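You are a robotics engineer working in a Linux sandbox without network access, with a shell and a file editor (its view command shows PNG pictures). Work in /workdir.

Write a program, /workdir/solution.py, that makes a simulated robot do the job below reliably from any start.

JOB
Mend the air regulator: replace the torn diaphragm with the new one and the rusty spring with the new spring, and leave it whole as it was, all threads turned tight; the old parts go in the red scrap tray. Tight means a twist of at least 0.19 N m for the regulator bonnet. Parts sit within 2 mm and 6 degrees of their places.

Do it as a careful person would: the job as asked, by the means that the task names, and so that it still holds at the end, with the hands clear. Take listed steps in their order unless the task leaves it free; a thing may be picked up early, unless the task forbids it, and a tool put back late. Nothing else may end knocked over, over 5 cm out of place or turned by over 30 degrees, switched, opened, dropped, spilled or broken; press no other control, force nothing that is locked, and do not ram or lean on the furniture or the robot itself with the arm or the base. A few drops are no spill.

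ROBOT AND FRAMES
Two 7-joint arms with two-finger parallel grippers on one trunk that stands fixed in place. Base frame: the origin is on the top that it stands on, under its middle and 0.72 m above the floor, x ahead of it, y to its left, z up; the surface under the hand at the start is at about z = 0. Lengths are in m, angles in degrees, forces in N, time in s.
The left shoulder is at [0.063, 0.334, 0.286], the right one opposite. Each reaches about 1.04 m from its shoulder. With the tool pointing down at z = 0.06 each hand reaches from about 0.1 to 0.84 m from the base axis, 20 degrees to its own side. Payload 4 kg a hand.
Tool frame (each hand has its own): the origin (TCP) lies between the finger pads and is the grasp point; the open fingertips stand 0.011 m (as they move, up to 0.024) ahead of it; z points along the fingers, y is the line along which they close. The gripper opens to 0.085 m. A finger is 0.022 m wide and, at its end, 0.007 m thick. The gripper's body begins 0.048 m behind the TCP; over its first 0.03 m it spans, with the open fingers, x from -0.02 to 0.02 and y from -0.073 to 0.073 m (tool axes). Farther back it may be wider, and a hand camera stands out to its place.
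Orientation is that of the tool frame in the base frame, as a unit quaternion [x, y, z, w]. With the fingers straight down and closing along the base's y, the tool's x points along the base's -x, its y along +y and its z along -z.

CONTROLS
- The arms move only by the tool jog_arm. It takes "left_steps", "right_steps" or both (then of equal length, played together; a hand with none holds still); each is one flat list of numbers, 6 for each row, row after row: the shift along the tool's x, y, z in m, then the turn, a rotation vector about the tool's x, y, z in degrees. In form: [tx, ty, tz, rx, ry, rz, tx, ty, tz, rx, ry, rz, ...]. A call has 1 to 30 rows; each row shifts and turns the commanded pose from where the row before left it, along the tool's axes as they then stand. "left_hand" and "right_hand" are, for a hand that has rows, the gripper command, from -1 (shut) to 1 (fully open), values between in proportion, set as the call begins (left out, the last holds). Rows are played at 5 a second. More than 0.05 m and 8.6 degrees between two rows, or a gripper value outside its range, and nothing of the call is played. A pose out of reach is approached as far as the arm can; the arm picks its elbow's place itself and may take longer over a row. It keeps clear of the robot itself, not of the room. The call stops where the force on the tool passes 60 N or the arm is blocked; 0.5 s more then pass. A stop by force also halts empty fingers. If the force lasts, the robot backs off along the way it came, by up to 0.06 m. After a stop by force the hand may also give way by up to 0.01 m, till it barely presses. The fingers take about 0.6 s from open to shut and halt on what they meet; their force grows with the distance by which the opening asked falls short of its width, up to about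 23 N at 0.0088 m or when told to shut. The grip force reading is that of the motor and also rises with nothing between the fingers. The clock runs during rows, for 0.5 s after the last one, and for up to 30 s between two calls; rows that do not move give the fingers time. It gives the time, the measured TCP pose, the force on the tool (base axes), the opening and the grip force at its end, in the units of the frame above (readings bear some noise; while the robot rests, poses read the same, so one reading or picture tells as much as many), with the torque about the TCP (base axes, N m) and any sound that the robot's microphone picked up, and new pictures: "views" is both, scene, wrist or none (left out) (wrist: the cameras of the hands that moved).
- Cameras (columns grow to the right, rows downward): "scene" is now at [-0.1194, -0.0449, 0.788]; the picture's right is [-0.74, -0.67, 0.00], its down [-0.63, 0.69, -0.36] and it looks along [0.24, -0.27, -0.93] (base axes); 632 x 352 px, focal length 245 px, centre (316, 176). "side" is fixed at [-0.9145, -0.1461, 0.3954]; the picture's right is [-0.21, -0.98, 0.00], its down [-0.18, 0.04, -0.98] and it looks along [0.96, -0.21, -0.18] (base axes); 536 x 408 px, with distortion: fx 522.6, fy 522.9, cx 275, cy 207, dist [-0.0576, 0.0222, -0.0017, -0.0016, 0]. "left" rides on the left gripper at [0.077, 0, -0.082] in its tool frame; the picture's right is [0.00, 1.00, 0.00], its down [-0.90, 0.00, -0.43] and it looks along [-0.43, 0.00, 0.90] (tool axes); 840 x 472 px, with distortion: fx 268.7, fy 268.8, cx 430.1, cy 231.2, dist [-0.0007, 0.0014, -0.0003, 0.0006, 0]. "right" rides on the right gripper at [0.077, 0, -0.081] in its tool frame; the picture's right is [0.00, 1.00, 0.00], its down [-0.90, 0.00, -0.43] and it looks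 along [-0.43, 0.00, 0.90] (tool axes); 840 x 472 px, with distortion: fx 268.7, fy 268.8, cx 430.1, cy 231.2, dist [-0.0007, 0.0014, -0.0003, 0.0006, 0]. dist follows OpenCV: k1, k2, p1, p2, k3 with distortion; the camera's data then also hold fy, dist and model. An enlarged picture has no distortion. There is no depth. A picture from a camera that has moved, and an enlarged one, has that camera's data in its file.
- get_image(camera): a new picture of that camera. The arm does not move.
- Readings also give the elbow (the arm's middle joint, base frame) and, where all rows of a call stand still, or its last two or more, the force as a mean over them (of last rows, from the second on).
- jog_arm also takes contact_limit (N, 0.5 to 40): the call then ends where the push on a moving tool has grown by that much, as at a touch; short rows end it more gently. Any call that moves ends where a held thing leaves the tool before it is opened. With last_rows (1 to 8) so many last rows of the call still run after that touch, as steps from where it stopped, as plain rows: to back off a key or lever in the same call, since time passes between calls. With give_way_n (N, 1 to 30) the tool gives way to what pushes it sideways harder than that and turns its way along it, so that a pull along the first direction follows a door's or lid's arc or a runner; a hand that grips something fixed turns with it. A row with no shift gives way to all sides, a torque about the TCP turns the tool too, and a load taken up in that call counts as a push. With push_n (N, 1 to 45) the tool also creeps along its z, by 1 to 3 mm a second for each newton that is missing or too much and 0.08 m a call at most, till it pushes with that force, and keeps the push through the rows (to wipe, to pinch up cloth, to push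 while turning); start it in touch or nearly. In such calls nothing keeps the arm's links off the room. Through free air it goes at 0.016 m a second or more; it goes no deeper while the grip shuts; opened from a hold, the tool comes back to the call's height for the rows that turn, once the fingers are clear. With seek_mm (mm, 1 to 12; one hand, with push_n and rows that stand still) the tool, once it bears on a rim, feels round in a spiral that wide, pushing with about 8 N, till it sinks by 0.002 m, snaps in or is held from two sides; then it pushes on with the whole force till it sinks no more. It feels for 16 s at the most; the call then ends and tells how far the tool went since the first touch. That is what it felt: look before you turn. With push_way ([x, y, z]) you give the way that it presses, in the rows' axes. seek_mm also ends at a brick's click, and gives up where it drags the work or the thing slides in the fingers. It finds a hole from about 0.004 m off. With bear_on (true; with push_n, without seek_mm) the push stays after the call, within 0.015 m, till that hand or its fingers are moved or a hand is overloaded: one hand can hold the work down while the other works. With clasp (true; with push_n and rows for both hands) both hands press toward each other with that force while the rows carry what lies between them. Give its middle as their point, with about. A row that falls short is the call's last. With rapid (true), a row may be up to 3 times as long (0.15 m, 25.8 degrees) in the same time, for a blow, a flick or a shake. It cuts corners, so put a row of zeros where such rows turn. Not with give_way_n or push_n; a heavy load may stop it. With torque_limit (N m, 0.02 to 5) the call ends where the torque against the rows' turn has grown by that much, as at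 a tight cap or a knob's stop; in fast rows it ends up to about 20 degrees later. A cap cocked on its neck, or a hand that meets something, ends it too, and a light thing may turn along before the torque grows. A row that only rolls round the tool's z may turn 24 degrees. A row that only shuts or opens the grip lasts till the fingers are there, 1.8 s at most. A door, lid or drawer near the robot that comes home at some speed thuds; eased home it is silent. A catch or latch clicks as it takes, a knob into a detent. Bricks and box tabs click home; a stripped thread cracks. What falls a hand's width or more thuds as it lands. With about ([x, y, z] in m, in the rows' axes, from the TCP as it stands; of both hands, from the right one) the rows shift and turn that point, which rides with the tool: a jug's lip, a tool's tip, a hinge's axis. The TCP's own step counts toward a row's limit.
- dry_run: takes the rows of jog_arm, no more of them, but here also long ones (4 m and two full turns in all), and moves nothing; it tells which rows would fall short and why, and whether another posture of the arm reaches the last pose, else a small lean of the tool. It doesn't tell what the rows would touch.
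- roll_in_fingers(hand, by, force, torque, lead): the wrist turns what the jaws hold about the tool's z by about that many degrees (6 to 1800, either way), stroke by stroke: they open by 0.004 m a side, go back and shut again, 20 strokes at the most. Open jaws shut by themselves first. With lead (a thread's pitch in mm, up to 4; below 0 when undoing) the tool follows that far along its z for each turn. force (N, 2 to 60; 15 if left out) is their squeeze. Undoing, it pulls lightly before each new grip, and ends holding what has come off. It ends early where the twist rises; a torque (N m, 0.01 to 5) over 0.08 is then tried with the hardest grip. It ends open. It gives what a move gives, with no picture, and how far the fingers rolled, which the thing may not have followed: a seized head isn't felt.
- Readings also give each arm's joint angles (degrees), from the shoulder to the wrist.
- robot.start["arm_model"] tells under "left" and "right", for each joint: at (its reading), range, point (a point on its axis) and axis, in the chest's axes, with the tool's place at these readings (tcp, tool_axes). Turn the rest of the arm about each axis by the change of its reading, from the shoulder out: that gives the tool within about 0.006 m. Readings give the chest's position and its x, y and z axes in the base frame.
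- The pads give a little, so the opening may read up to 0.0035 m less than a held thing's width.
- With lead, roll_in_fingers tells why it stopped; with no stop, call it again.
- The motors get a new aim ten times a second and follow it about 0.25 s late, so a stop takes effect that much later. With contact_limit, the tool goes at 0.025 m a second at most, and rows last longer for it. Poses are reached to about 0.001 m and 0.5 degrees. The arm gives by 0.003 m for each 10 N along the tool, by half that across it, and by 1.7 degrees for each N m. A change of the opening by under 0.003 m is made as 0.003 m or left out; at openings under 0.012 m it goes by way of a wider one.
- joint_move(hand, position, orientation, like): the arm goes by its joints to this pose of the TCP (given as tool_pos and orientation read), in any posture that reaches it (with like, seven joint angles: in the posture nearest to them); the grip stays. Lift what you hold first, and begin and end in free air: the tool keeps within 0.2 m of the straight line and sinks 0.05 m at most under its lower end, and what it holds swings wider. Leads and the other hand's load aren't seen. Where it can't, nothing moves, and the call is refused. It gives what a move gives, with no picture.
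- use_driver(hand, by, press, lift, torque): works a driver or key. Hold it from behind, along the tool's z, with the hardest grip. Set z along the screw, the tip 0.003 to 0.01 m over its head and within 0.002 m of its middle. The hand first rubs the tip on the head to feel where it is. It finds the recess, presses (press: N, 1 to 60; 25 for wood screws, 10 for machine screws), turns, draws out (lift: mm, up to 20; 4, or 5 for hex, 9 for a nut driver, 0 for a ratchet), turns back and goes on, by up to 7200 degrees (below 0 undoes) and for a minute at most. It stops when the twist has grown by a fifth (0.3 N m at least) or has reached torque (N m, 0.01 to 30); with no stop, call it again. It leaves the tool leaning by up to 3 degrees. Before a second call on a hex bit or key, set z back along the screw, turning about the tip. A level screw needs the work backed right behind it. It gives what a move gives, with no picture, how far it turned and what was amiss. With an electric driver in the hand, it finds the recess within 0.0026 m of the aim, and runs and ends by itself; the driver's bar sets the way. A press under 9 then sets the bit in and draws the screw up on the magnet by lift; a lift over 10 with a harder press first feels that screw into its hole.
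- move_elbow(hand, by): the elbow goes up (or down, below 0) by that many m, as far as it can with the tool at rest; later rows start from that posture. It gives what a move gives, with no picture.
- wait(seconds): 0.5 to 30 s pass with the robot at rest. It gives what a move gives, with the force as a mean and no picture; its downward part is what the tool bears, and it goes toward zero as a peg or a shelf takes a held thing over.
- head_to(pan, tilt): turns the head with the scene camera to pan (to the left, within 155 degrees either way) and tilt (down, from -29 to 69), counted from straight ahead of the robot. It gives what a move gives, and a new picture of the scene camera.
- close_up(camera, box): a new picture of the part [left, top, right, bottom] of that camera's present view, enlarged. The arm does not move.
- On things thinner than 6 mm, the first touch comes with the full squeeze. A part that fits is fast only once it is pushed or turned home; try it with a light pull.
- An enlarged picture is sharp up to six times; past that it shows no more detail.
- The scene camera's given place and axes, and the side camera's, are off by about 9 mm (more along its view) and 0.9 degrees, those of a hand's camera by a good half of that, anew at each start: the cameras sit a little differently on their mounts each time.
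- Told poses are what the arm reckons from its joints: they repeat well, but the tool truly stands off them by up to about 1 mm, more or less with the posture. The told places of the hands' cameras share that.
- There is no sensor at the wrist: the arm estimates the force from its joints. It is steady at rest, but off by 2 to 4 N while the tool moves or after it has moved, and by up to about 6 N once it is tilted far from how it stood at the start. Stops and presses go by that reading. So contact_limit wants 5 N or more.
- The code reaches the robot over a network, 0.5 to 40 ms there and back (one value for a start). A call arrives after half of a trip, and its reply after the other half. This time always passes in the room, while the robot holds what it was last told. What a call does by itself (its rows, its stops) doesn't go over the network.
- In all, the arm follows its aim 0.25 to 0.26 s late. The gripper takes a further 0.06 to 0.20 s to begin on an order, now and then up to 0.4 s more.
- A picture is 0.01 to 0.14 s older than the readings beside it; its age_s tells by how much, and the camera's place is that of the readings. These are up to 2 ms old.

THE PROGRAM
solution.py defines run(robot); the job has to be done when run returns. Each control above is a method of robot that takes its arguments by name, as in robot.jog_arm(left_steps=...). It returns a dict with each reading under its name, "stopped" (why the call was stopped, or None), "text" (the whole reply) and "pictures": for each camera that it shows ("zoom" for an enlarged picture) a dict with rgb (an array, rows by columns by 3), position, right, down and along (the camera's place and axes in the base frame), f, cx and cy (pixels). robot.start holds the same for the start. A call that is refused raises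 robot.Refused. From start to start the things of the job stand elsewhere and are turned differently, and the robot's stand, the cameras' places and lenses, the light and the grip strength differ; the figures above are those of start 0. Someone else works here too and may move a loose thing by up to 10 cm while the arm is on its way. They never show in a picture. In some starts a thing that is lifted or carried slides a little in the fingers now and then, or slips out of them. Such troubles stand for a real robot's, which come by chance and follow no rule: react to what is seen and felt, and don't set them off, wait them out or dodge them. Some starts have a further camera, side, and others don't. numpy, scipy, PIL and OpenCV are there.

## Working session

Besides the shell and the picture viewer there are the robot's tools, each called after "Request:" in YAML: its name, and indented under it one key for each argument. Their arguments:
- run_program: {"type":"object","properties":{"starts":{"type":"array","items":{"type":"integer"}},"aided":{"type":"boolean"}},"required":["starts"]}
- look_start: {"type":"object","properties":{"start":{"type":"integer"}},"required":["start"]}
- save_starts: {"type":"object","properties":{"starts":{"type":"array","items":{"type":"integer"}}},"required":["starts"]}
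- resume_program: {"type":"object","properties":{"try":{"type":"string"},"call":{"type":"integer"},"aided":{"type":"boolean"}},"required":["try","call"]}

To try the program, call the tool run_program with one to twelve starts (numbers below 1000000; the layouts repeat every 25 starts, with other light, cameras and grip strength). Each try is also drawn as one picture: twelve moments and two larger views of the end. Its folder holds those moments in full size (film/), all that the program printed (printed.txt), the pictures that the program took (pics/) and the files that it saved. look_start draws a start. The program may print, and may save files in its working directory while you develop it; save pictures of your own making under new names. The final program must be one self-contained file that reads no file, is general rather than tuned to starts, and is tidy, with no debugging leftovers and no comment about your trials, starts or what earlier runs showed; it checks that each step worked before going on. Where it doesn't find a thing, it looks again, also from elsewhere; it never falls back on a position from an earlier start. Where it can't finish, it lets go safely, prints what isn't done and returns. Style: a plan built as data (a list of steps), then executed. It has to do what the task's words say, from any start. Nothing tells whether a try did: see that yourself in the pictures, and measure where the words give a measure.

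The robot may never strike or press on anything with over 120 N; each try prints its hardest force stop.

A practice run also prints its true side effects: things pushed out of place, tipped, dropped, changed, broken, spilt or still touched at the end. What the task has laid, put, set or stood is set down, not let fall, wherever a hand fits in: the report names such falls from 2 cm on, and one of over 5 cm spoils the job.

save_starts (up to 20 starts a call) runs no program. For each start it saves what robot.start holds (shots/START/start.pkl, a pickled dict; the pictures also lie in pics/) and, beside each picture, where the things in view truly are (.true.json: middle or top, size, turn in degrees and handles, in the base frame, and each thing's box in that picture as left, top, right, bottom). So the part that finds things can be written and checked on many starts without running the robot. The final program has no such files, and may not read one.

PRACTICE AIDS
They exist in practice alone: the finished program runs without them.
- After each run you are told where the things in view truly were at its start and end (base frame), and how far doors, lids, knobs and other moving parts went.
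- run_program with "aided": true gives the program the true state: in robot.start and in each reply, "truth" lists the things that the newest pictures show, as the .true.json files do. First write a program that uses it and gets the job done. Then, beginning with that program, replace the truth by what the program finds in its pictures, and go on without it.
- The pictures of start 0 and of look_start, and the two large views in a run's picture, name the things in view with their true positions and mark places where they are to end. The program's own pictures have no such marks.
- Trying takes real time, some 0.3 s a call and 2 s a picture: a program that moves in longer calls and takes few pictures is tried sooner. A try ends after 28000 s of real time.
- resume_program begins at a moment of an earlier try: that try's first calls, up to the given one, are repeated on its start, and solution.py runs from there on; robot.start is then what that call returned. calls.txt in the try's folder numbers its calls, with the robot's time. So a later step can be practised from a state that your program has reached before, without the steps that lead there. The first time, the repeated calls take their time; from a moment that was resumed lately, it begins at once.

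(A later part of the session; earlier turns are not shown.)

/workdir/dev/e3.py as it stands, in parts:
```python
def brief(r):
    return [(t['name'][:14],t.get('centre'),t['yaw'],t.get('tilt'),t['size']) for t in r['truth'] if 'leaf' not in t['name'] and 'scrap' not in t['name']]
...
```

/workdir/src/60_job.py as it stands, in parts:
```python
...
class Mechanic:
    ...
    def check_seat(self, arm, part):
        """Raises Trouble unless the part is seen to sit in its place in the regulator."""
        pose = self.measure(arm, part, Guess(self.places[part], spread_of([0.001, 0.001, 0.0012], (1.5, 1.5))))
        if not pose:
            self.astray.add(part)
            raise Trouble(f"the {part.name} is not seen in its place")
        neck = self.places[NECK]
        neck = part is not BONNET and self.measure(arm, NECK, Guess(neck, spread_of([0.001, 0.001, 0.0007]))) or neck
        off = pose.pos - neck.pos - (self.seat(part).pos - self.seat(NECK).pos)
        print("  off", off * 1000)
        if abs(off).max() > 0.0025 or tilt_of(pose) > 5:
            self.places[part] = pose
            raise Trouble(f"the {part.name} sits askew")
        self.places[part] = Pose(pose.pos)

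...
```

Request:
run_program:
  starts: [29,30,31,32,34,36,38,40,41,42]
  aided: true

```text
start 29: the program ran to its end; ended at 623 s after 349 calls; force stops 0; side effects: none; picture: runs/031_start29/film.png
truly, at the start (base frame, m): new diaphragm middle [0.186, 0.06, 0.009], turned -6.0 degrees; new spring middle [0.253, 0.007, 0.017], turned -16.0 degrees; regulator bonnet middle [0.08, -0.085, 0.094], turned 90.0 degrees; scrap top [0.034, 0.148, 0.004], turned 74.0 degrees
truly, at the end (base frame, m): new diaphragm middle [0.08, -0.085, 0.072], turned -6.0 degrees; new spring middle [0.08, -0.084, 0.084], turned -17.0 degrees; regulator bonnet middle [0.08, -0.085, 0.094], turned -31.0 degrees; torn diaphragm middle [-0.002, 0.157, 0.013], turned 0.0 degrees; rusty spring middle [0.05, 0.122, 0.021], turned 50.0 degrees; scrap top [0.034, 0.148, 0.004], turned 74.0 degrees; red scrap tray middle [0.034, 0.148, 0.015], turned 74.0 degrees
aw74.0 tiltNone @624
END red scrap tray [0.034, 0.148, 0.015] z[0.0, 0.03] yaw74.0 tilt0 @624
END regulator leaflet [-0.223, 0.047, 0.133] z[0.0, 0.265] yaw86.0 tilt0 @612
END torn diaphragm [-0.002, 0.157, 0.013] z[0.004, 0.022] yaw0.0 tilt0 @624
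END rusty spring [0.05, 0.122, 0.021] z[0.004, 0.038] yaw50.0 tilt0 @624
END spring button [0.079, -0.085, 0.103] z[0.095, 0.111] yaw-140.0 tilt0 @465

start 30: the program ran to its end; ended at 670 s after 376 calls; force stops 0; side effects: none; picture: runs/031_start30/film.png
truly, at the start (base frame, m): new diaphragm middle [0.162, -0.384, 0.009], turned 127.0 degrees; new spring middle [0.203, -0.304, 0.017], turned 139.0 degrees; regulator bonnet middle [0.095, -0.209, 0.094], turned -45.0 degrees; scrap top [0.333, -0.42, 0.004], turned -50.0 degrees; regulator leaflet middle [0.381, -0.103, 0.133], turned -53.0 degrees; red scrap tray middle [0.333, -0.42, 0.015], turned -50.0 degrees
truly, at the end (base frame, m): new diaphragm middle [0.095, -0.208, 0.072], turned 107.0 degrees; new spring middle [0.095, -0.208, 0.084], turned 134.0 degrees; regulator bonnet middle [0.095, -0.209, 0.094], turned -178.0 degrees; torn diaphragm middle [0.329, -0.447, 0.013], turned 33.0 degrees; rusty spring middle [0.333, -0.391, 0.021], turned -45.0 degrees; scrap top [0.333, -0.42, 0.004], turned -50.0 degrees; regulator leaflet middle [0.381, -0.103, 0.133], turned -53.0 degrees
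.0 tiltNone @670
END regulator leaflet [0.381, -0.103, 0.133] z[0.0, 0.265] yaw-53.0 tilt0 @670
END red scrap tray [0.333, -0.42, 0.015] z[0.0, 0.03] yaw-50.0 tilt0 @666
END spring button [0.095, -0.208, 0.103] z[0.095, 0.111] yaw55.0 tilt0 @670
END torn diaphragm [0.329, -0.447, 0.013] z[0.004, 0.022] yaw33.0 tilt0 @670
END rusty spring [0.333, -0.391, 0.021] z[0.004, 0.038] yaw-45.0 tilt0 @670

start 31: the program ran to its end; ended at 594 s after 354 calls; force stops 0; side effects: none; picture: runs/031_start31/film.png
truly, at the start (base frame, m): new diaphragm middle [0.164, -0.334, 0.009], turned 120.0 degrees; new spring middle [0.133, -0.155, 0.017], turned 180.0 degrees; regulator bonnet middle [0.095, -0.209, 0.094], turned -45.0 degrees; scrap top [0.302, -0.457, 0.004], turned -67.0 degrees; regulator leaflet middle [0.341, -0.124, 0.133], turned -52.0 degrees; red scrap tray middle [0.302, -0.457, 0.015], turned -67.0 degrees
truly, at the end (base frame, m): new diaphragm middle [0.096, -0.209, 0.072], turned 109.0 degrees; new spring middle [0.095, -0.209, 0.084], turned 142.0 degrees; regulator bonnet middle [0.095, -0.209, 0.094], turned 144.0 degrees; torn diaphragm middle [0.292, -0.482, 0.013], turned -5.0 degrees; rusty spring middle [0.313, -0.429, 0.021], turned 25.0 degrees; scrap top [0.302, -0.457, 0.004], turned -67.0 degrees; regulator leaflet middle [0.341, -0.124, 0.133], turned -52.0 degrees
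.0 tiltNone @594
END regulator leaflet [0.341, -0.124, 0.133] z[0.0, 0.265] yaw-52.0 tilt0 @594
END red scrap tray [0.302, -0.457, 0.015] z[0.0, 0.03] yaw-67.0 tilt0 @588
END spring button [0.095, -0.21, 0.103] z[0.095, 0.111] yaw-32.0 tilt0 @458
END torn diaphragm [0.292, -0.482, 0.013] z[0.004, 0.022] yaw-5.0 tilt0 @594
END rusty spring [0.313, -0.429, 0.021] z[0.004, 0.038] yaw25.0 tilt0 @594

start 32: the program ran to its end; ended at 618 s after 362 calls; force stops 0; side effects: none; picture: runs/031_start32/film.png
truly, at the start (base frame, m): new diaphragm middle [0.197, 0.279, 0.009], turned 17.0 degrees; new spring middle [0.24, 0.125, 0.017], turned -35.0 degrees; regulator bonnet middle [0.13, 0.165, 0.094], turned 90.0 degrees; scrap top [0.209, 0.469, 0.004], turned 75.0 degrees; red scrap tray middle [0.209, 0.469, 0.015], turned 75.0 degrees
truly, at the end (base frame, m): new diaphragm middle [0.13, 0.165, 0.072], turned -6.0 degrees; new spring middle [0.131, 0.165, 0.084], turned -24.0 degrees; spring button middle [0.13, 0.165, 0.103], turned 89.0 degrees; regulator bonnet middle [0.13, 0.165, 0.094], turned -132.0 degrees; torn diaphragm middle [0.195, 0.494, 0.013], turned -160.0 degrees; rusty spring middle [0.223, 0.447, 0.021], turned 160.0 degrees; scrap top [0.209, 0.469, 0.004], turned 75.0 degrees; red scrap tray middle [0.209, 0.469, 0.015], turned 75.0 degrees
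aw75.0 tiltNone @618
END red scrap tray [0.209, 0.469, 0.015] z[0.0, 0.03] yaw75.0 tilt0 @618
END regulator leaflet [-0.211, 0.289, 0.133] z[0.0, 0.265] yaw84.0 tilt0 @604
END torn diaphragm [0.195, 0.494, 0.013] z[0.004, 0.022] yaw-160.0 tilt0 @618
END rusty spring [0.223, 0.447, 0.021] z[0.004, 0.038] yaw160.0 tilt0 @618
END spring button [0.13, 0.165, 0.103] z[0.095, 0.111] yaw89.0 tilt0 @618

start 34: the program ran to its end; ended at 594 s after 346 calls; force stops 0; side effects: none; picture: runs/031_start34/film.png
truly, at the start (base frame, m): new diaphragm middle [0.225, -0.124, 0.009], turned 138.0 degrees; new spring middle [0.047, -0.088, 0.017], turned -168.0 degrees; regulator bonnet middle [0.08, -0.185, 0.094], turned 90.0 degrees; scrap top [0.113, 0.14, 0.004], turned 104.0 degrees
truly, at the end (base frame, m): new diaphragm middle [0.08, -0.185, 0.072], turned -127.0 degrees; new spring middle [0.081, -0.185, 0.084], turned -115.0 degrees; regulator bonnet middle [0.08, -0.185, 0.094], turned -93.0 degrees; torn diaphragm middle [0.091, 0.153, 0.013], turned 60.0 degrees; rusty spring middle [0.14, 0.123, 0.021], turned -49.0 degrees; scrap top [0.113, 0.14, 0.004], turned 104.0 degrees
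aw104.0 tiltNone @594
END regulator leaflet [-0.251, -0.162, 0.133] z[0.0, 0.265] yaw79.0 tilt0 @591
END red scrap tray [0.113, 0.14, 0.015] z[0.0, 0.03] yaw104.0 tilt0 @591
END spring button [0.08, -0.185, 0.103] z[0.095, 0.111] yaw90.0 tilt0 @461
END torn diaphragm [0.091, 0.153, 0.013] z[0.004, 0.022] yaw60.0 tilt0 @594
END rusty spring [0.14, 0.123, 0.021] z[0.004, 0.038] yaw-49.0 tilt0 @594

start 36: the program ran to its end; ended at 604 s after 344 calls; force stops 0; side effects: none; picture: runs/031_start36/film.png
truly, at the start (base frame, m): new diaphragm middle [0.153, -0.029, 0.009], turned 175.0 degrees; new spring middle [0.218, -0.206, 0.017], turned -24.0 degrees; regulator bonnet middle [0.13, -0.185, 0.094], turned 90.0 degrees; scrap top [0.155, 0.146, 0.004], turned 67.0 degrees
truly, at the end (base frame, m): new diaphragm middle [0.13, -0.185, 0.072], turned -163.0 degrees; new spring middle [0.131, -0.185, 0.084], turned -37.0 degrees; spring button middle [0.131, -0.184, 0.103], turned 121.0 degrees; regulator bonnet middle [0.13, -0.185, 0.094], turned -105.0 degrees; torn diaphragm middle [0.138, 0.156, 0.013], turned 60.0 degrees; rusty spring middle [0.193, 0.131, 0.021], turned 60.0 degrees; scrap top [0.155, 0.146, 0.004], turned 67.0 degrees
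aw67.0 tiltNone @604
END red scrap tray [0.155, 0.146, 0.015] z[0.0, 0.03] yaw67.0 tilt0 @592
END regulator leaflet [-0.19, -0.177, 0.133] z[0.0, 0.265] yaw92.0 tilt0 @592
END torn diaphragm [0.138, 0.156, 0.013] z[0.004, 0.022] yaw60.0 tilt0 @604
END rusty spring [0.193, 0.131, 0.021] z[0.004, 0.038] yaw60.0 tilt0 @604
END spring button [0.131, -0.184, 0.103] z[0.095, 0.111] yaw121.0 tilt0 @604

start 38: the program ran to its end; ended at 251 s after 147 calls; force stops 0; side effects: none; picture: runs/031_start38/film.png
truly, at the start (base frame, m): new diaphragm middle [0.198, -0.334, 0.009], turned 107.0 degrees; new spring middle [0.228, -0.208, 0.017], turned 26.0 degrees; regulator bonnet middle [0.095, -0.209, 0.094], turned -45.0 degrees; scrap top [0.318, -0.389, 0.004], turned -42.0 degrees; regulator leaflet middle [0.377, -0.152, 0.133], turned -46.0 degrees; red scrap tray middle [0.318, -0.389, 0.015], turned -42.0 degrees
truly, at the end (base frame, m): new diaphragm middle [0.198, -0.334, 0.009], turned 107.0 degrees; new spring middle [0.228, -0.208, 0.017], turned 26.0 degrees; spring button middle [0.098, 0.129, 0.01], turned -89.0 degrees; regulator bonnet middle [-0.104, -0.149, 0.037], turned 114.0 degrees; torn diaphragm middle [0.095, -0.209, 0.072], turned -45.0 degrees; rusty spring middle [0.095, -0.209, 0.084], turned -45.0 degrees; scrap top [0.318, -0.389, 0.004], turned -42.0 degrees; regulator leaflet middle [0.377, -0.152, 0.133], turned -46.0 degrees
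tiltNone @251
END regulator leaflet [0.377, -0.152, 0.133] z[0.0, 0.265] yaw-46.0 tilt0 @251
END red scrap tray [0.318, -0.389, 0.015] z[0.0, 0.03] yaw-42.0 tilt0 @223
END spring button [0.098, 0.129, 0.01] z[-0.005, 0.025] yaw-89.0 tilt51 @251
END torn diaphragm [0.095, -0.209, 0.072] z[0.063, 0.081] yaw-45.0 tilt0 @251
END rusty spring [0.095, -0.209, 0.084] z[0.067, 0.101] yaw-45.0 tilt0 @251

start 40: the program ran to its end; ended at 585 s after 342 calls; force stops 0; side effects: none; picture: runs/031_start40/film.png
truly, at the start (base frame, m): new diaphragm middle [0.166, -0.339, 0.009], turned -67.0 degrees; new spring middle [0.222, -0.235, 0.017], turned -43.0 degrees; regulator bonnet middle [0.095, -0.209, 0.094], turned -45.0 degrees; scrap top [0.31, -0.399, 0.004], turned -31.0 degrees; regulator leaflet middle [0.431, -0.082, 0.133], turned -59.0 degrees; red scrap tray middle [0.31, -0.399, 0.015], turned -31.0 degrees
truly, at the end (base frame, m): new diaphragm middle [0.096, -0.209, 0.072], turned -87.0 degrees; new spring middle [0.096, -0.208, 0.084], turned -48.0 degrees; regulator bonnet middle [0.095, -0.209, 0.094], turned 126.0 degrees; torn diaphragm middle [0.298, -0.415, 0.013], turned -5.0 degrees; rusty spring middle [0.329, -0.364, 0.021], turned 13.0 degrees; scrap top [0.31, -0.4, 0.004], turned -31.0 degrees; regulator leaflet middle [0.431, -0.082, 0.133], turned -59.0 degrees
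31.0 tiltNone @585
END regulator leaflet [0.431, -0.082, 0.133] z[0.0, 0.265] yaw-59.0 tilt0 @585
END red scrap tray [0.31, -0.4, 0.015] z[0.0, 0.03] yaw-31.0 tilt0 @580
END spring button [0.096, -0.209, 0.103] z[0.095, 0.111] yaw-45.0 tilt0 @437
END torn diaphragm [0.298, -0.415, 0.013] z[0.004, 0.022] yaw-5.0 tilt0 @585
END rusty spring [0.329, -0.364, 0.021] z[0.004, 0.038] yaw13.0 tilt0 @585

start 41: the program ran to its end; ended at 641 s after 361 calls; force stops 0; side effects: none; picture: runs/031_start41/film.png
truly, at the start (base frame, m): new diaphragm middle [0.249, 0.3, 0.009], turned 60.0 degrees; new spring middle [0.213, 0.23, 0.017], turned 134.0 degrees; regulator bonnet middle [0.13, 0.165, 0.094], turned 90.0 degrees; scrap top [0.202, 0.472, 0.004], turned 113.0 degrees; red scrap tray middle [0.202, 0.472, 0.015], turned 113.0 degrees
truly, at the end (base frame, m): new diaphragm middle [0.13, 0.165, 0.072], turned 56.0 degrees; new spring middle [0.131, 0.165, 0.084], turned 144.0 degrees; spring button middle [0.13, 0.165, 0.103], turned 90.0 degrees; regulator bonnet middle [0.13, 0.165, 0.094], turned -153.0 degrees; torn diaphragm middle [0.213, 0.5, 0.013], turned -121.0 degrees; rusty spring middle [0.192, 0.447, 0.021], turned -172.0 degrees; scrap top [0.202, 0.472, 0.004], turned 113.0 degrees; red scrap tray middle [0.202, 0.472, 0.015], turned 113.0 degrees; regulator leaflet middle [-0.128, 0.286, 0.133], turned 87.0 degrees
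w113.0 tiltNone @640
END red scrap tray [0.202, 0.472, 0.015] z[0.0, 0.03] yaw113.0 tilt0 @640
END regulator leaflet [-0.128, 0.286, 0.133] z[0.0, 0.265] yaw87.0 tilt0 @640
END torn diaphragm [0.213, 0.5, 0.013] z[0.004, 0.022] yaw-121.0 tilt0 @640
END rusty spring [0.192, 0.447, 0.021] z[0.004, 0.038] yaw-172.0 tilt0 @640
END spring button [0.13, 0.165, 0.103] z[0.095, 0.111] yaw90.0 tilt0 @640

start 42: the program ran to its end; ended at 711 s after 394 calls; force stops 0; side effects: none; picture: runs/031_start42/film.png
truly, at the start (base frame, m): new diaphragm middle [0.163, -0.209, 0.009], turned -40.0 degrees; new spring middle [0.003, -0.259, 0.017], turned 97.0 degrees; regulator bonnet middle [0.025, -0.138, 0.094], turned -45.0 degrees; scrap top [0.225, -0.369, 0.004], turned -60.0 degrees; regulator leaflet middle [0.221, 0.061, 0.133], turned -33.0 degrees; red scrap tray middle [0.225, -0.369, 0.015], turned -60.0 degrees
truly, at the end (base frame, m): new diaphragm middle [0.025, -0.138, 0.072], turned -50.0 degrees; new spring middle [0.025, -0.137, 0.084], turned 35.0 degrees; regulator bonnet middle [0.025, -0.138, 0.094], turned -63.0 degrees; torn diaphragm middle [0.208, -0.377, 0.013], turned -86.0 degrees; rusty spring middle [0.26, -0.347, 0.021], turned -73.0 degrees; scrap top [0.225, -0.369, 0.004], turned -60.0 degrees; regulator leaflet middle [0.221, 0.061, 0.133], turned -33.0 degrees
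0 tiltNone @711
END regulator leaflet [0.221, 0.061, 0.133] z[0.0, 0.265] yaw-33.0 tilt0 @711
END red scrap tray [0.225, -0.369, 0.015] z[0.0, 0.03] yaw-60.0 tilt0 @700
END torn diaphragm [0.208, -0.377, 0.013] z[0.004, 0.022] yaw-86.0 tilt0 @711
END rusty spring [0.26, -0.347, 0.021] z[0.004, 0.038] yaw-73.0 tilt0 @711
END spring button [0.024, -0.137, 0.103] z[0.095, 0.111] yaw136.0 tilt0 @535
```

```bash
cd /workdir && cat > dev/brief.sh <<'EOF'
#!/bin/bash
# brief.sh RUN : troubles, odd measures and stops
for d in runs/$1_start*; do echo "=== $d"; grep -E "Trouble|Not done|REFUSED|AFTER.*tilt[1-9]|MOVED|DROP|  left |  off | NO |rest=[1-9]|STOP.*(blocked|passed)|Error" $d/printed.txt | sed 's/jog_a //; s/cpu=.*//; s/truth=//; s/while trying to //' | cut -c1-${2:-170} | awk '/^  (left|off)/{gsub(/ +/," "); printf "%s",$0; nl=1; next} {if(nl)print ""; nl=0; print} END{if(nl)print ""}' | head -${3:-30}; done
EOF
sed -i 's/print("  off", off \* 1000)/print("  off", (off * 1000).round(1))/' src/60_job.py
dev/brief.sh 031
```

```text
=== runs/031_start29
  M1 new diaphragm sup=0.13 NO  pos=[ 0.0062 -0.0277  0.    ] tilt=0.0 moved=[-5.9 17.9  0. ] err=[-179.8  -87.7    0. ] [0.186, 0.06, 0.009] z[0.0, 0.018] yaw-6.0 tilt0 
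  M3 new spring sup=0.15 NO  pos=[ 0.0114 -0.0277  0.    ] tilt=0.0 moved=[-4.6 18.1  0. ] err=[-241.6  -34.7    0. ] [0.253, 0.007, 0.017] z[0.0, 0.034] yaw-16.0 tilt0 @
  M4 new spring sup=0.17 NO  pos=[-0.0056  0.0471 -0.    ] tilt=0.0 moved=[ 3.4 -9.5 -0. ] err=[-258.6   40.1   -0. ] [0.253, 0.007, 0.017] z[0.0, 0.034] yaw-16.0 tilt0 @
 left 0.0004 off [-0.2747 0.0733 0.2546] left 0.0001 off [-0.4756 0.8977 -0.1223] left 0.0009 off [-0.7397 0.4056 -0.0396] left 0.0008 off [ 0.2846 -0.2113 0.6844] off [ 0.5047 -0.2994 0.7188]
=== runs/031_start30
  M1 new diaphragm sup=0.15 NO  pos=[ 0.2017 -0.3109 -0.    ] tilt=0.0 moved=[-4.9 -1.5 -0. ] err=[39.7 73.1 -0. ] [0.162, -0.384, 0.009] z[0.0, 0.018] yaw127.0 tilt0 @34
  REFUSED joint_move it found no way there; nothing moved [66.70189836227303, 36.81026428354102, 0.0, 76.44075516271778, 9.190938147991147, 57.82249400003167, -44.5671872
Trouble scrap the torn diaphragm: the torn diaphragm slipped in the fingers.
  REFUSED joint_move it found no way there; nothing moved [69.01517093966055, 53.50579686323809, 0.0, 57.0573262512699, -21.723449936762336, 59.27799912488672, -112.34976
 left 0.0007 off [ 0.59 -0.0273 0.7802] left 0.0106 left -0.0011 after seek off [-0.2768 0.4826 0.0378] left 0.0001 off [-0.2279 0.2225 0.216 ] left 0.0012 off [0.8153 0.1784 0.5173] off [0.8711 0.0195 0.6696]
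=== runs/031_start31
  M1 new diaphragm sup=0.15 NO  pos=[ 0.1289 -0.1581 -0.    ] tilt=0.0 moved=[-6.6  2.6 -0. ] err=[-35.1 175.9  -0. ] [0.164, -0.334, 0.009] z[0.0, 0.018] yaw120.0 tilt0 
 left 0.0006 off [ 0.3361 -0.2715 0.4655] left -0.0009 off [ 0.2282 -0.6144 0.0355] left 0.0006 off [-0.1732 -0.8625 0.1624] left 0.0003 off [0.5657 0.1693 0.4398] off [0.4663 0.7899 0.3151]
=== runs/031_start32
  M1 new diaphragm sup=0.17 NO  pos=[0.251  0.1177 0.    ] tilt=0.0 moved=[ 5.5 -3.8  0. ] err=[  54.  -161.3    0. ] [0.197, 0.279, 0.009] z[0.0, 0.018] yaw17.0 tilt0 @2
  M2 new diaphragm sup=0.20 NO  pos=[0.1972 0.2801 0.    ] tilt=0.0 moved=[-1.5 -7.2  0. ] err=[0.2 1.1 0. ] [0.197, 0.279, 0.009] z[0.0, 0.018] yaw17.0 tilt0 @24 
  M3 new diaphragm sup=0.09 NO  pos=[0.008 0.03  0.   ] tilt=0.0 moved=[ 1.1 -9.6  0. ] err=[-189. -249.    0.] [0.197, 0.279, 0.009] z[0.0, 0.018] yaw17.0 tilt0 @24 
  M4 new diaphragm sup=0.05 NO  pos=[ 0.3437  0.4323 -0.    ] tilt=0.0 moved=[ 2.2 -7.1 -0. ] err=[146.7 153.3  -0. ] [0.197, 0.279, 0.009] z[0.0, 0.018] yaw17.0 tilt0 @2
  M5 new diaphragm sup=0.10 NO  pos=[ 0.2363 -0.1814  0.    ] tilt=0.0 moved=[-0.2 -1.4  0. ] err=[  39.3 -460.4    0. ] [0.197, 0.279, 0.009] z[0.0, 0.018] yaw17.0 tilt0
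  M6 new diaphragm sup=0.13 NO  pos=[-0.161  -0.0452 -0.    ] tilt=0.0 moved=[ 6.6 -9.4 -0. ] err=[-358.  -324.2   -0. ] [0.197, 0.279, 0.009] z[0.0, 0.018] yaw17.0 tilt0
  M7 new diaphragm sup=0.15 NO  pos=[ 0.2454  0.1174 -0.    ] tilt=0.0 moved=[ 2.7 -3.7 -0. ] err=[  48.4 -161.6   -0. ] [0.197, 0.279, 0.009] z[0.0, 0.018] yaw17.0 tilt0
 left -0.0002 off [ 0.2198 -0.1353 0.4409] left 0.0007 off [ 0.5566 0.1919 -0.0095] left 0.0003 off [0.5325 0.029 0.0428] left 0.0002 off [ 0.4637 -0.4192 0.7517] off [ 0.069 -0.4891 0.8508]
=== runs/031_start34
  M1 new diaphragm sup=0.09 NO  pos=[ 0.0638 -0.2723 -0.    ] tilt=0.0 moved=[-0.1 13.1 -0. ] err=[-161.2 -148.3   -0. ] [0.225, -0.124, 0.009] z[0.0, 0.018] yaw138.0 til
  M2 new diaphragm sup=0.16 NO  pos=[ 0.0448 -0.0867 -0.    ] tilt=0.0 moved=[ 5.1 -2.1 -0. ] err=[-180.2   37.3   -0. ] [0.225, -0.124, 0.009] z[0.0, 0.018] yaw138.0 til
  M4 new spring sup=0.09 NO  pos=[ 0.054  -0.2811  0.    ] tilt=0.0 moved=[-13.    0.2   0. ] err=[   7.  -193.1    0. ] [0.047, -0.088, 0.017] z[0.0, 0.034] yaw-168.0 ti
 left 0.0007 off [ 0.5636 -0.0678 0.6665] left 0.0107 left -0.0016 after seek off [ 0.3206 -0.4459 -0.1868] left 0.0013 off [ 0.2762 -0.6905 0.2531] left 0.0015 off [ 0.7827 -0.1835 0.9096] off [ 0.6399 -0.2584 0.4577]
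=== runs/031_start36
  M1 new diaphragm sup=0.15 NO  pos=[ 0.2155 -0.2149 -0.    ] tilt=0.0 moved=[-3.1 -3.9 -0. ] err=[  62.5 -185.9   -0. ] [0.153, -0.029, 0.009] z[0.0, 0.018] yaw175.0 til
 left 0.0005 off [ 0.2456 -0.3605 0.6239] left 0.0103 left -0.0020 after seek off [ 0.3514 0.4838 -0.6859] left 0.0014 off [0.8155 0.4113 0.1538] left 0.0007 off [0.4894 0.0181 0.6215] off [ 0.5081 -0.1223 0.2565]
=== runs/031_start38
  M1 new diaphragm sup=0.14 NO  pos=[ 0.2289 -0.2103 -0.    ] tilt=0.0 moved=[-4.9  1.6 -0. ] err=[ 30.9 123.7  -0. ] [0.198, -0.334, 0.009] z[0.0, 0.018] yaw107.0 tilt0 
  M2 new diaphragm sup=0.15 NO  pos=[ 0.1942 -0.3213 -0.0001] tilt=0.0 moved=[-0.4  6.2 -0.1] err=[-3.8 12.7 -0.1] [0.198, -0.334, 0.009] z[0.0, 0.018] yaw107.0 tilt0 @20
  M3 new diaphragm sup=0.08 NO  pos=[ 0.0346 -0.0119  0.    ] tilt=0.0 moved=[-4.3 16.4  0. ] err=[-163.4  322.1    0. ] [0.198, -0.334, 0.009] z[0.0, 0.018] yaw107.0 til
  M4 new diaphragm sup=0.10 NO  pos=[ 0.0562  0.1008 -0.    ] tilt=0.0 moved=[-5.  -4.4 -0. ] err=[-141.8  434.8   -0. ] [0.198, -0.334, 0.009] z[0.0, 0.018] yaw107.0 til
  M5 new diaphragm sup=0.19 NO  pos=[-0.1819  0.0056  0.    ] tilt=0.0 moved=[-1.7 -2.4  0. ] err=[-379.9  339.6    0. ] [0.198, -0.334, 0.009] z[0.0, 0.018] yaw107.0 til
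  M6 new diaphragm sup=0.08 NO  pos=[ 0.1063 -0.3142 -0.    ] tilt=0.0 moved=[ 1.8  9.  -0. ] err=[-91.7  19.8  -0. ] [0.198, -0.334, 0.009] z[0.0, 0.018] yaw107.0 tilt0 
  M7 new diaphragm sup=0.13 NO  pos=[ 0.2245 -0.2109  0.    ] tilt=0.0 moved=[-2.4  0.7  0. ] err=[ 26.5 123.1   0. ] [0.198, -0.334, 0.009] z[0.0, 0.018] yaw107.0 tilt0 
Trouble lay the spring button aside: the spring button slipped in the fingers.
  AFTER spring button [0.098, 0.129, 0.01] z[-0.005, 0.025] yaw-89.0 tilt51 @232
Trouble lay the spring button aside: no hand can get at the spring button.
  AFTER spring button [0.098, 0.129, 0.01] z[-0.005, 0.025] yaw-89.0 tilt51 @235
Trouble lay the spring button aside: no hand can get at the spring button.
  AFTER spring button [0.098, 0.129, 0.01] z[-0.005, 0.025] yaw-89.0 tilt51 @235
Trouble lay the spring button aside: no hand can get at the spring button.
  AFTER spring button [0.098, 0.129, 0.01] z[-0.005, 0.025] yaw-89.0 tilt51 @235
Trouble lay the spring button aside: no hand can get at the spring button.
  AFTER spring button [0.098, 0.129, 0.01] z[-0.005, 0.025] yaw-89.0 tilt51 @235
Trouble lay the spring button aside: no hand can get at the spring button.
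  AFTER spring button [0.098, 0.129, 0.01] z[-0.005, 0.025] yaw-89.0 tilt51 @235
Not done: lay the spring button aside; scrap the rusty spring; scrap the torn diaphragm; fit the new diaphragm; fit the new spring; put the spring button back; put the bo
=== runs/031_start40
  M1 new diaphragm sup=0.15 NO  pos=[ 0.2237 -0.2351 -0.    ] tilt=0.0 moved=[-1.9  4.5 -0. ] err=[ 57.7 103.9  -0. ] [0.166, -0.339, 0.009] z[0.0, 0.018] yaw-67.0 tilt0 
 left 0.0038 left -0.0001 after seek off [0.3655 0.495 0.5871] left -0.0001 off [ 0.4975 0.1806 -0.3625] left 0.0007 off [ 0.593 -0.0672 0.3662] left 0.0005 off [0.4455 0.1941 0.2035] off [0.5722 0.1497 0.3924]
=== runs/031_start41
  M1 new diaphragm sup=0.20 NO  pos=[ 0.2127  0.2285 -0.    ] tilt=0.0 moved=[-0.6 -2.9 -0. ] err=[-36.3 -71.5  -0. ] [0.249, 0.3, 0.009] z[0.0, 0.018] yaw60.0 tilt0 @27 
  M2 new diaphragm sup=0.06 NO  pos=[ 0.088   0.2943 -0.    ] tilt=0.0 moved=[ 0.7 -4.3 -0. ] err=[-161.    -5.7   -0. ] [0.249, 0.3, 0.009] z[0.0, 0.018] yaw60.0 tilt0 @
  REFUSED joint_move it found no way there; nothing moved [74.46884561553057, 69.75771259514863, 0.0, 29.000360586733734, -15.836898019248878, 67.26028230786847, -130.074
 left 0.0006 off [-0.2612 -0.2531 0.6538]
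  M27 new spring sup=0.03 NO  pos=[ 0.2124  0.2299 -0.    ] tilt=0.0 moved=[-0.4  0.8  0. ] err=[-17.6  60.9  -0. ] [0.23, 0.169, 0.017] z[0.0, 0.034] yaw125.0 tilt0 @351
Trouble fit the new spring: the new spring is not where it was.
 left -0.0003 off [ 0.4853 -0.2902 0.023 ] left 0.0007 off [ 0.4029 -0.2484 0.2353] left 0.0006 off [ 0.2356 -0.3891 0.6008] off [ 0.4445 -0.5255 0.3492]
=== runs/031_start42
  M1 new diaphragm sup=0.10 NO  pos=[ 0.0222 -0.0237  0.    ] tilt=0.0 moved=[-2. 16.  0.] err=[-140.8  185.3    0. ] [0.163, -0.209, 0.009] z[0.0, 0.018] yaw-40.0 tilt0 
  M2 new diaphragm sup=0.12 NO  pos=[-0.0324 -0.0335  0.    ] tilt=0.0 moved=[-1.4  5.2  0. ] err=[-195.4  175.5    0. ] [0.163, -0.209, 0.009] z[0.0, 0.018] yaw-40.0 til
  M3 new diaphragm sup=0.18 NO  pos=[ 0.0003 -0.2659 -0.    ] tilt=0.0 moved=[ 1.7  0.2 -0. ] err=[-162.7  -56.9   -0. ] [0.163, -0.209, 0.009] z[0.0, 0.018] yaw-40.0 til
  M4 new diaphragm sup=0.04 NO  pos=[ 0.0466 -0.284  -0.    ] tilt=0.0 moved=[-8.8  2.4 -0. ] err=[-116.4  -75.    -0. ] [0.163, -0.209, 0.009] z[0.0, 0.018] yaw-40.0 til
  M6 new spring sup=0.13 NO  pos=[ 0.0207 -0.0221  0.    ] tilt=0.0 moved=[-4.9 19.3  0. ] err=[ 17.7 236.9   0. ] [0.003, -0.259, 0.017] z[0.0, 0.034] yaw97.0 tilt0 @40 
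  M7 new spring sup=0.16 NO  pos=[-0.0389 -0.0254  0.    ] tilt=0.0 moved=[-8.6 13.2  0. ] err=[-41.9 233.6   0. ] [0.003, -0.259, 0.017] z[0.0, 0.034] yaw97.0 tilt0 @40 
Trouble lay the bonnet aside: the regulator bonnet slipped in the fingers.
Trouble lay the bonnet aside: the regulator bonnet sticks.
 left 0.0003 off [0.2769 0.5028 0.3432] left -0.0010 off [ 0.0252 0.715 -0.5753] left 0.0007 off [-0.28 0.9699 0.1168] left 0.0001 off [-0.392 -0.4632 0.4115] off [-0.1868 -0.1412 0.2779]
```

```bash
cd /workdir && f() { sed 's/jog_a //; s/ T=\[[^]]*\]//; s/ q=\[[^]]*\]//; s/truth=.*//' | cut -c1-190; }; grep -B12 -A16 "button slipped" runs/031_start38/printed.txt | f; echo; grep -B6 -A22 "bonnet slipped" runs/031_start42/printed.txt | grep -v AFTER | f; python dev/mv.py 031_start32:2,8 031_start41:1,3
```

```text
  #112 210.8 joint l n1 {} p=[ 0.1773 -0.1378  0.2458] yaw=26.7 tilt=5.5 F=[-0.6, -0.2, 1.0] w=0.032 g=0.0
  #113 212.3 joint l n1 {} p=[ 0.0982 -0.208   0.177 ] yaw=20.2 tilt=9.9 F=[-0.2, -0.4, 0.8] w=0.032 g=0.1
  M14 spring button sup=0.40 ok  pos=[ 0.0951 -0.2088  0.095 ] tilt=0.0 moved=[-0.6 -0.4  0. ] err=[0.1 0.2 0. ] 
  #116 214.7 l n2 {} p=[ 0.0971 -0.2083  0.1673] yaw=20.2 tilt=10.0 F=[-0.7, -0.6, 2.0] w=0.032 g=0.0
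  #117 216.8 l n8 {'contact_limit': 10} p=[ 0.0972 -0.2078  0.1273] yaw=20.2 tilt=10.0 F=[0.3, 0.1, 1.4] w=0.032 g=0.1
  #118 218.0 l n1 {'left_hand': -1.0} p=[ 0.0972 -0.2077  0.1272] yaw=20.2 tilt=10.0 F=[0.4, 0.1, 1.5] w=0.0221 g=34.1
  #119 219.9 l n7 {'contact_limit': 7} p=[ 0.0973 -0.2079  0.1401] yaw=20.2 tilt=10.0 F=[-0.1, -0.5, 0.2] w=0.0221 g=32.7
  #120 222.1 l n8 {} p=[ 0.0978 -0.208   0.178 ] yaw=20.2 tilt=10.0 F=[-0.9, -0.1, -0.3] w=0.0221 g=32.6
  M15 spring button HELD sup=0.54 ok {0: 0.54, 1: 0.49} pos=[ 0.0956 -0.2088  0.1453] tilt=0.3 moved=[-0.  -0.1  0.1] err=[-0.4  0.2  0.3] 
  #123 228.5 joint l n1 {} p=[0.128  0.1211 0.1737] yaw=14.6 tilt=-3.7 F=[-0.1, -0.1, 0.4] w=0.0216 g=32.7
  WILD [129.52320651558202, 29.47700359599169, -1.29286272736962, 139.64518320331103, 33.889638824496046, 44.99658794660284, -10.724852944231678]
  #124 232.3 joint l n1 {} p=[0.0999 0.1373 0.141 ] yaw=-34.4 tilt=7.4 F=[-0.3, -0.5, 0.6] w=0.0 g=25.8 STOP stopped (left hand): the held thing left the tool; the commanded pose is now the 
Trouble while trying to lay the spring button aside: the spring button slipped in the fingers.
  AFTER new diaphragm [0.198, -0.334, 0.009] z[0.0, 0.018] yaw107.0 tilt0 @232
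  AFTER new spring [0.228, -0.208, 0.017] z[0.0, 0.034] yaw26.0 tilt0 @232
  AFTER regulator bonnet [-0.104, -0.149, 0.037] z[0.0, 0.074] yaw114.0 tilt0 @232
  AFTER red scrap tray [0.318, -0.389, 0.015] z[0.0, 0.03] yaw-42.0 tilt0 @223
  AFTER spring button [0.098, 0.129, 0.01] z[-0.005, 0.025] yaw-89.0 tilt51 @232
  AFTER torn diaphragm [0.095, -0.209, 0.072] z[0.063, 0.081] yaw-45.0 tilt0 @232
  AFTER rusty spring [0.095, -0.209, 0.084] z[0.067, 0.101] yaw-45.0 tilt0 @232
  #129 234.6 l n1 {'left_hand': -0.245} p=[0.0999 0.1373 0.141 ] yaw=-34.4 tilt=7.4 F=[-0.4, -0.7, 0.5] w=0.032 g=0.0
  GLANCE left from [0.1787 0.0827 0.2181]
  M16 spring button sup=0.31 ok {0: 0.18, 57: 0.31, 90: 0.22, 180: 0.18} pos=[0.0957 0.1228 0.006 ] tilt=57.0 moved=[-1.6 -0.2  0. ] err=[-1.   0.4  0.4] 
Trouble while trying to lay the spring button aside: no hand can get at the spring button.
  AFTER new diaphragm [0.198, -0.334, 0.009] z[0.0, 0.018] yaw107.0 tilt0 @235
  AFTER new spring [0.228, -0.208, 0.017] z[0.0, 0.034] yaw26.0 tilt0 @235
  AFTER regulator bonnet [-0.104, -0.149, 0.037] z[0.0, 0.074] yaw114.0 tilt0 @235
  AFTER red scrap tray [0.318, -0.389, 0.015] z[0.0, 0.03] yaw-42.0 tilt0 @223
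  AFTER spring button [0.098, 0.129, 0.01] z[-0.005, 0.025] yaw-89.0 tilt51 @235

  #89 186.4 l n13 {} p=[ 0.0225 -0.138   0.1904] yaw=-30.0 tilt=-0.1 F=[2.0, 2.0, -1.5] w=0.0344 g=42.9
  M10 regulator bonnet HELD sup=0.45 ok {0: 0.45, 1: 0.42} pos=[ 0.0229 -0.1377  0.1105] tilt=0.4 moved=[ -0.1   0.3 -23.8] err=[-1.1  1.1 -0.5] 
  #92 189.1 l n2 {} p=[ 0.0226 -0.1384  0.2058] yaw=-30.0 tilt=-0.2 F=[-0.5, 1.6, -3.1] w=0.0344 g=42.7
Done: unscrew the bonnet.
  WILD [81.67024228738666, 15.887838280660578, -0.6865857506256718, 100.39713033285805, -0.6644188893793606, 46.28452712657348, -44.27394618445733]
  #93 190.3 joint l n1 {} p=[ 0.0226 -0.1384  0.2059] yaw=-30.0 tilt=-0.1 F=[-0.3, 0.7, -0.6] w=0.0 g=33.7 STOP stopped (left hand): the held thing left the tool; the commanded pose is now t
Trouble while trying to lay the bonnet aside: the regulator bonnet slipped in the fingers.
  #98 192.6 l n1 {'left_hand': 0.026} p=[ 0.0226 -0.1384  0.2059] yaw=-30.0 tilt=-0.1 F=[-0.4, 0.9, -0.7] w=0.0435 g=0.0
  GLANCE left from [ 0.086  -0.1778  0.2781]
  M11 regulator bonnet sup=0.47 ok  pos=[ 0.0238 -0.1376  0.062 ] tilt=0.2 moved=[ 0.2  0.8 -1.5] err=[-1.1  0.3  0. ] 
  CHOOSE regulator bonnet left mark=0.94 lean=10 rest=0 cpu=0.7
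  #101 195.0 l n1 {'left_hand': 0.042} p=[ 0.0227 -0.1384  0.2059] yaw=-30.0 tilt=-0.1 F=[-0.4, 0.5, -0.7] w=0.0435 g=0.0
  #102 198.7 joint l n1 {} p=[ 0.0246 -0.137   0.1915] yaw=40.1 tilt=10.2 F=[-1.1, 0.9, 1.8] w=0.0435 g=0.0
  M12 regulator bonnet sup=0.51 ok  pos=[ 0.0239 -0.1385  0.062 ] tilt=0.2 moved=[ 0.1 -1.  -0. ] err=[-1.  -0.6  0. ] 
  #105 201.1 l n2 {} p=[ 0.0249 -0.1377  0.1771] yaw=40.0 tilt=10.2 F=[-1.7, 1.9, 2.2] w=0.0435 g=0.0
  #106 204.0 l n12 {'contact_limit': 10} p=[ 0.0247 -0.1372  0.1187] yaw=40.1 tilt=10.2 F=[-1.0, 2.2, 1.6] w=0.0435 g=0.0
  #107 205.5 l n1 {'left_hand': -1.0} p=[ 0.025  -0.1379  0.1197] yaw=40.1 tilt=10.2 F=[-1.2, 2.5, 0.9] w=0.0344 g=42.3
  #108 206.7 l n7 {'contact_limit': 7} p=[ 0.0249 -0.138   0.1197] yaw=40.1 tilt=10.2 F=[-0.9, 2.2, 1.1] w=0.0344 g=42.3 STOP stopped in row 4 (left hand): the force on the tool changed by a
  #109 207.4 l n1 {} p=[ 0.025  -0.1379  0.1197] yaw=40.1 tilt=10.2 F=[-1.0, 2.2, 1.0] w=0.0344 g=43.0
Trouble while trying to lay the bonnet aside: the regulator bonnet sticks.
```

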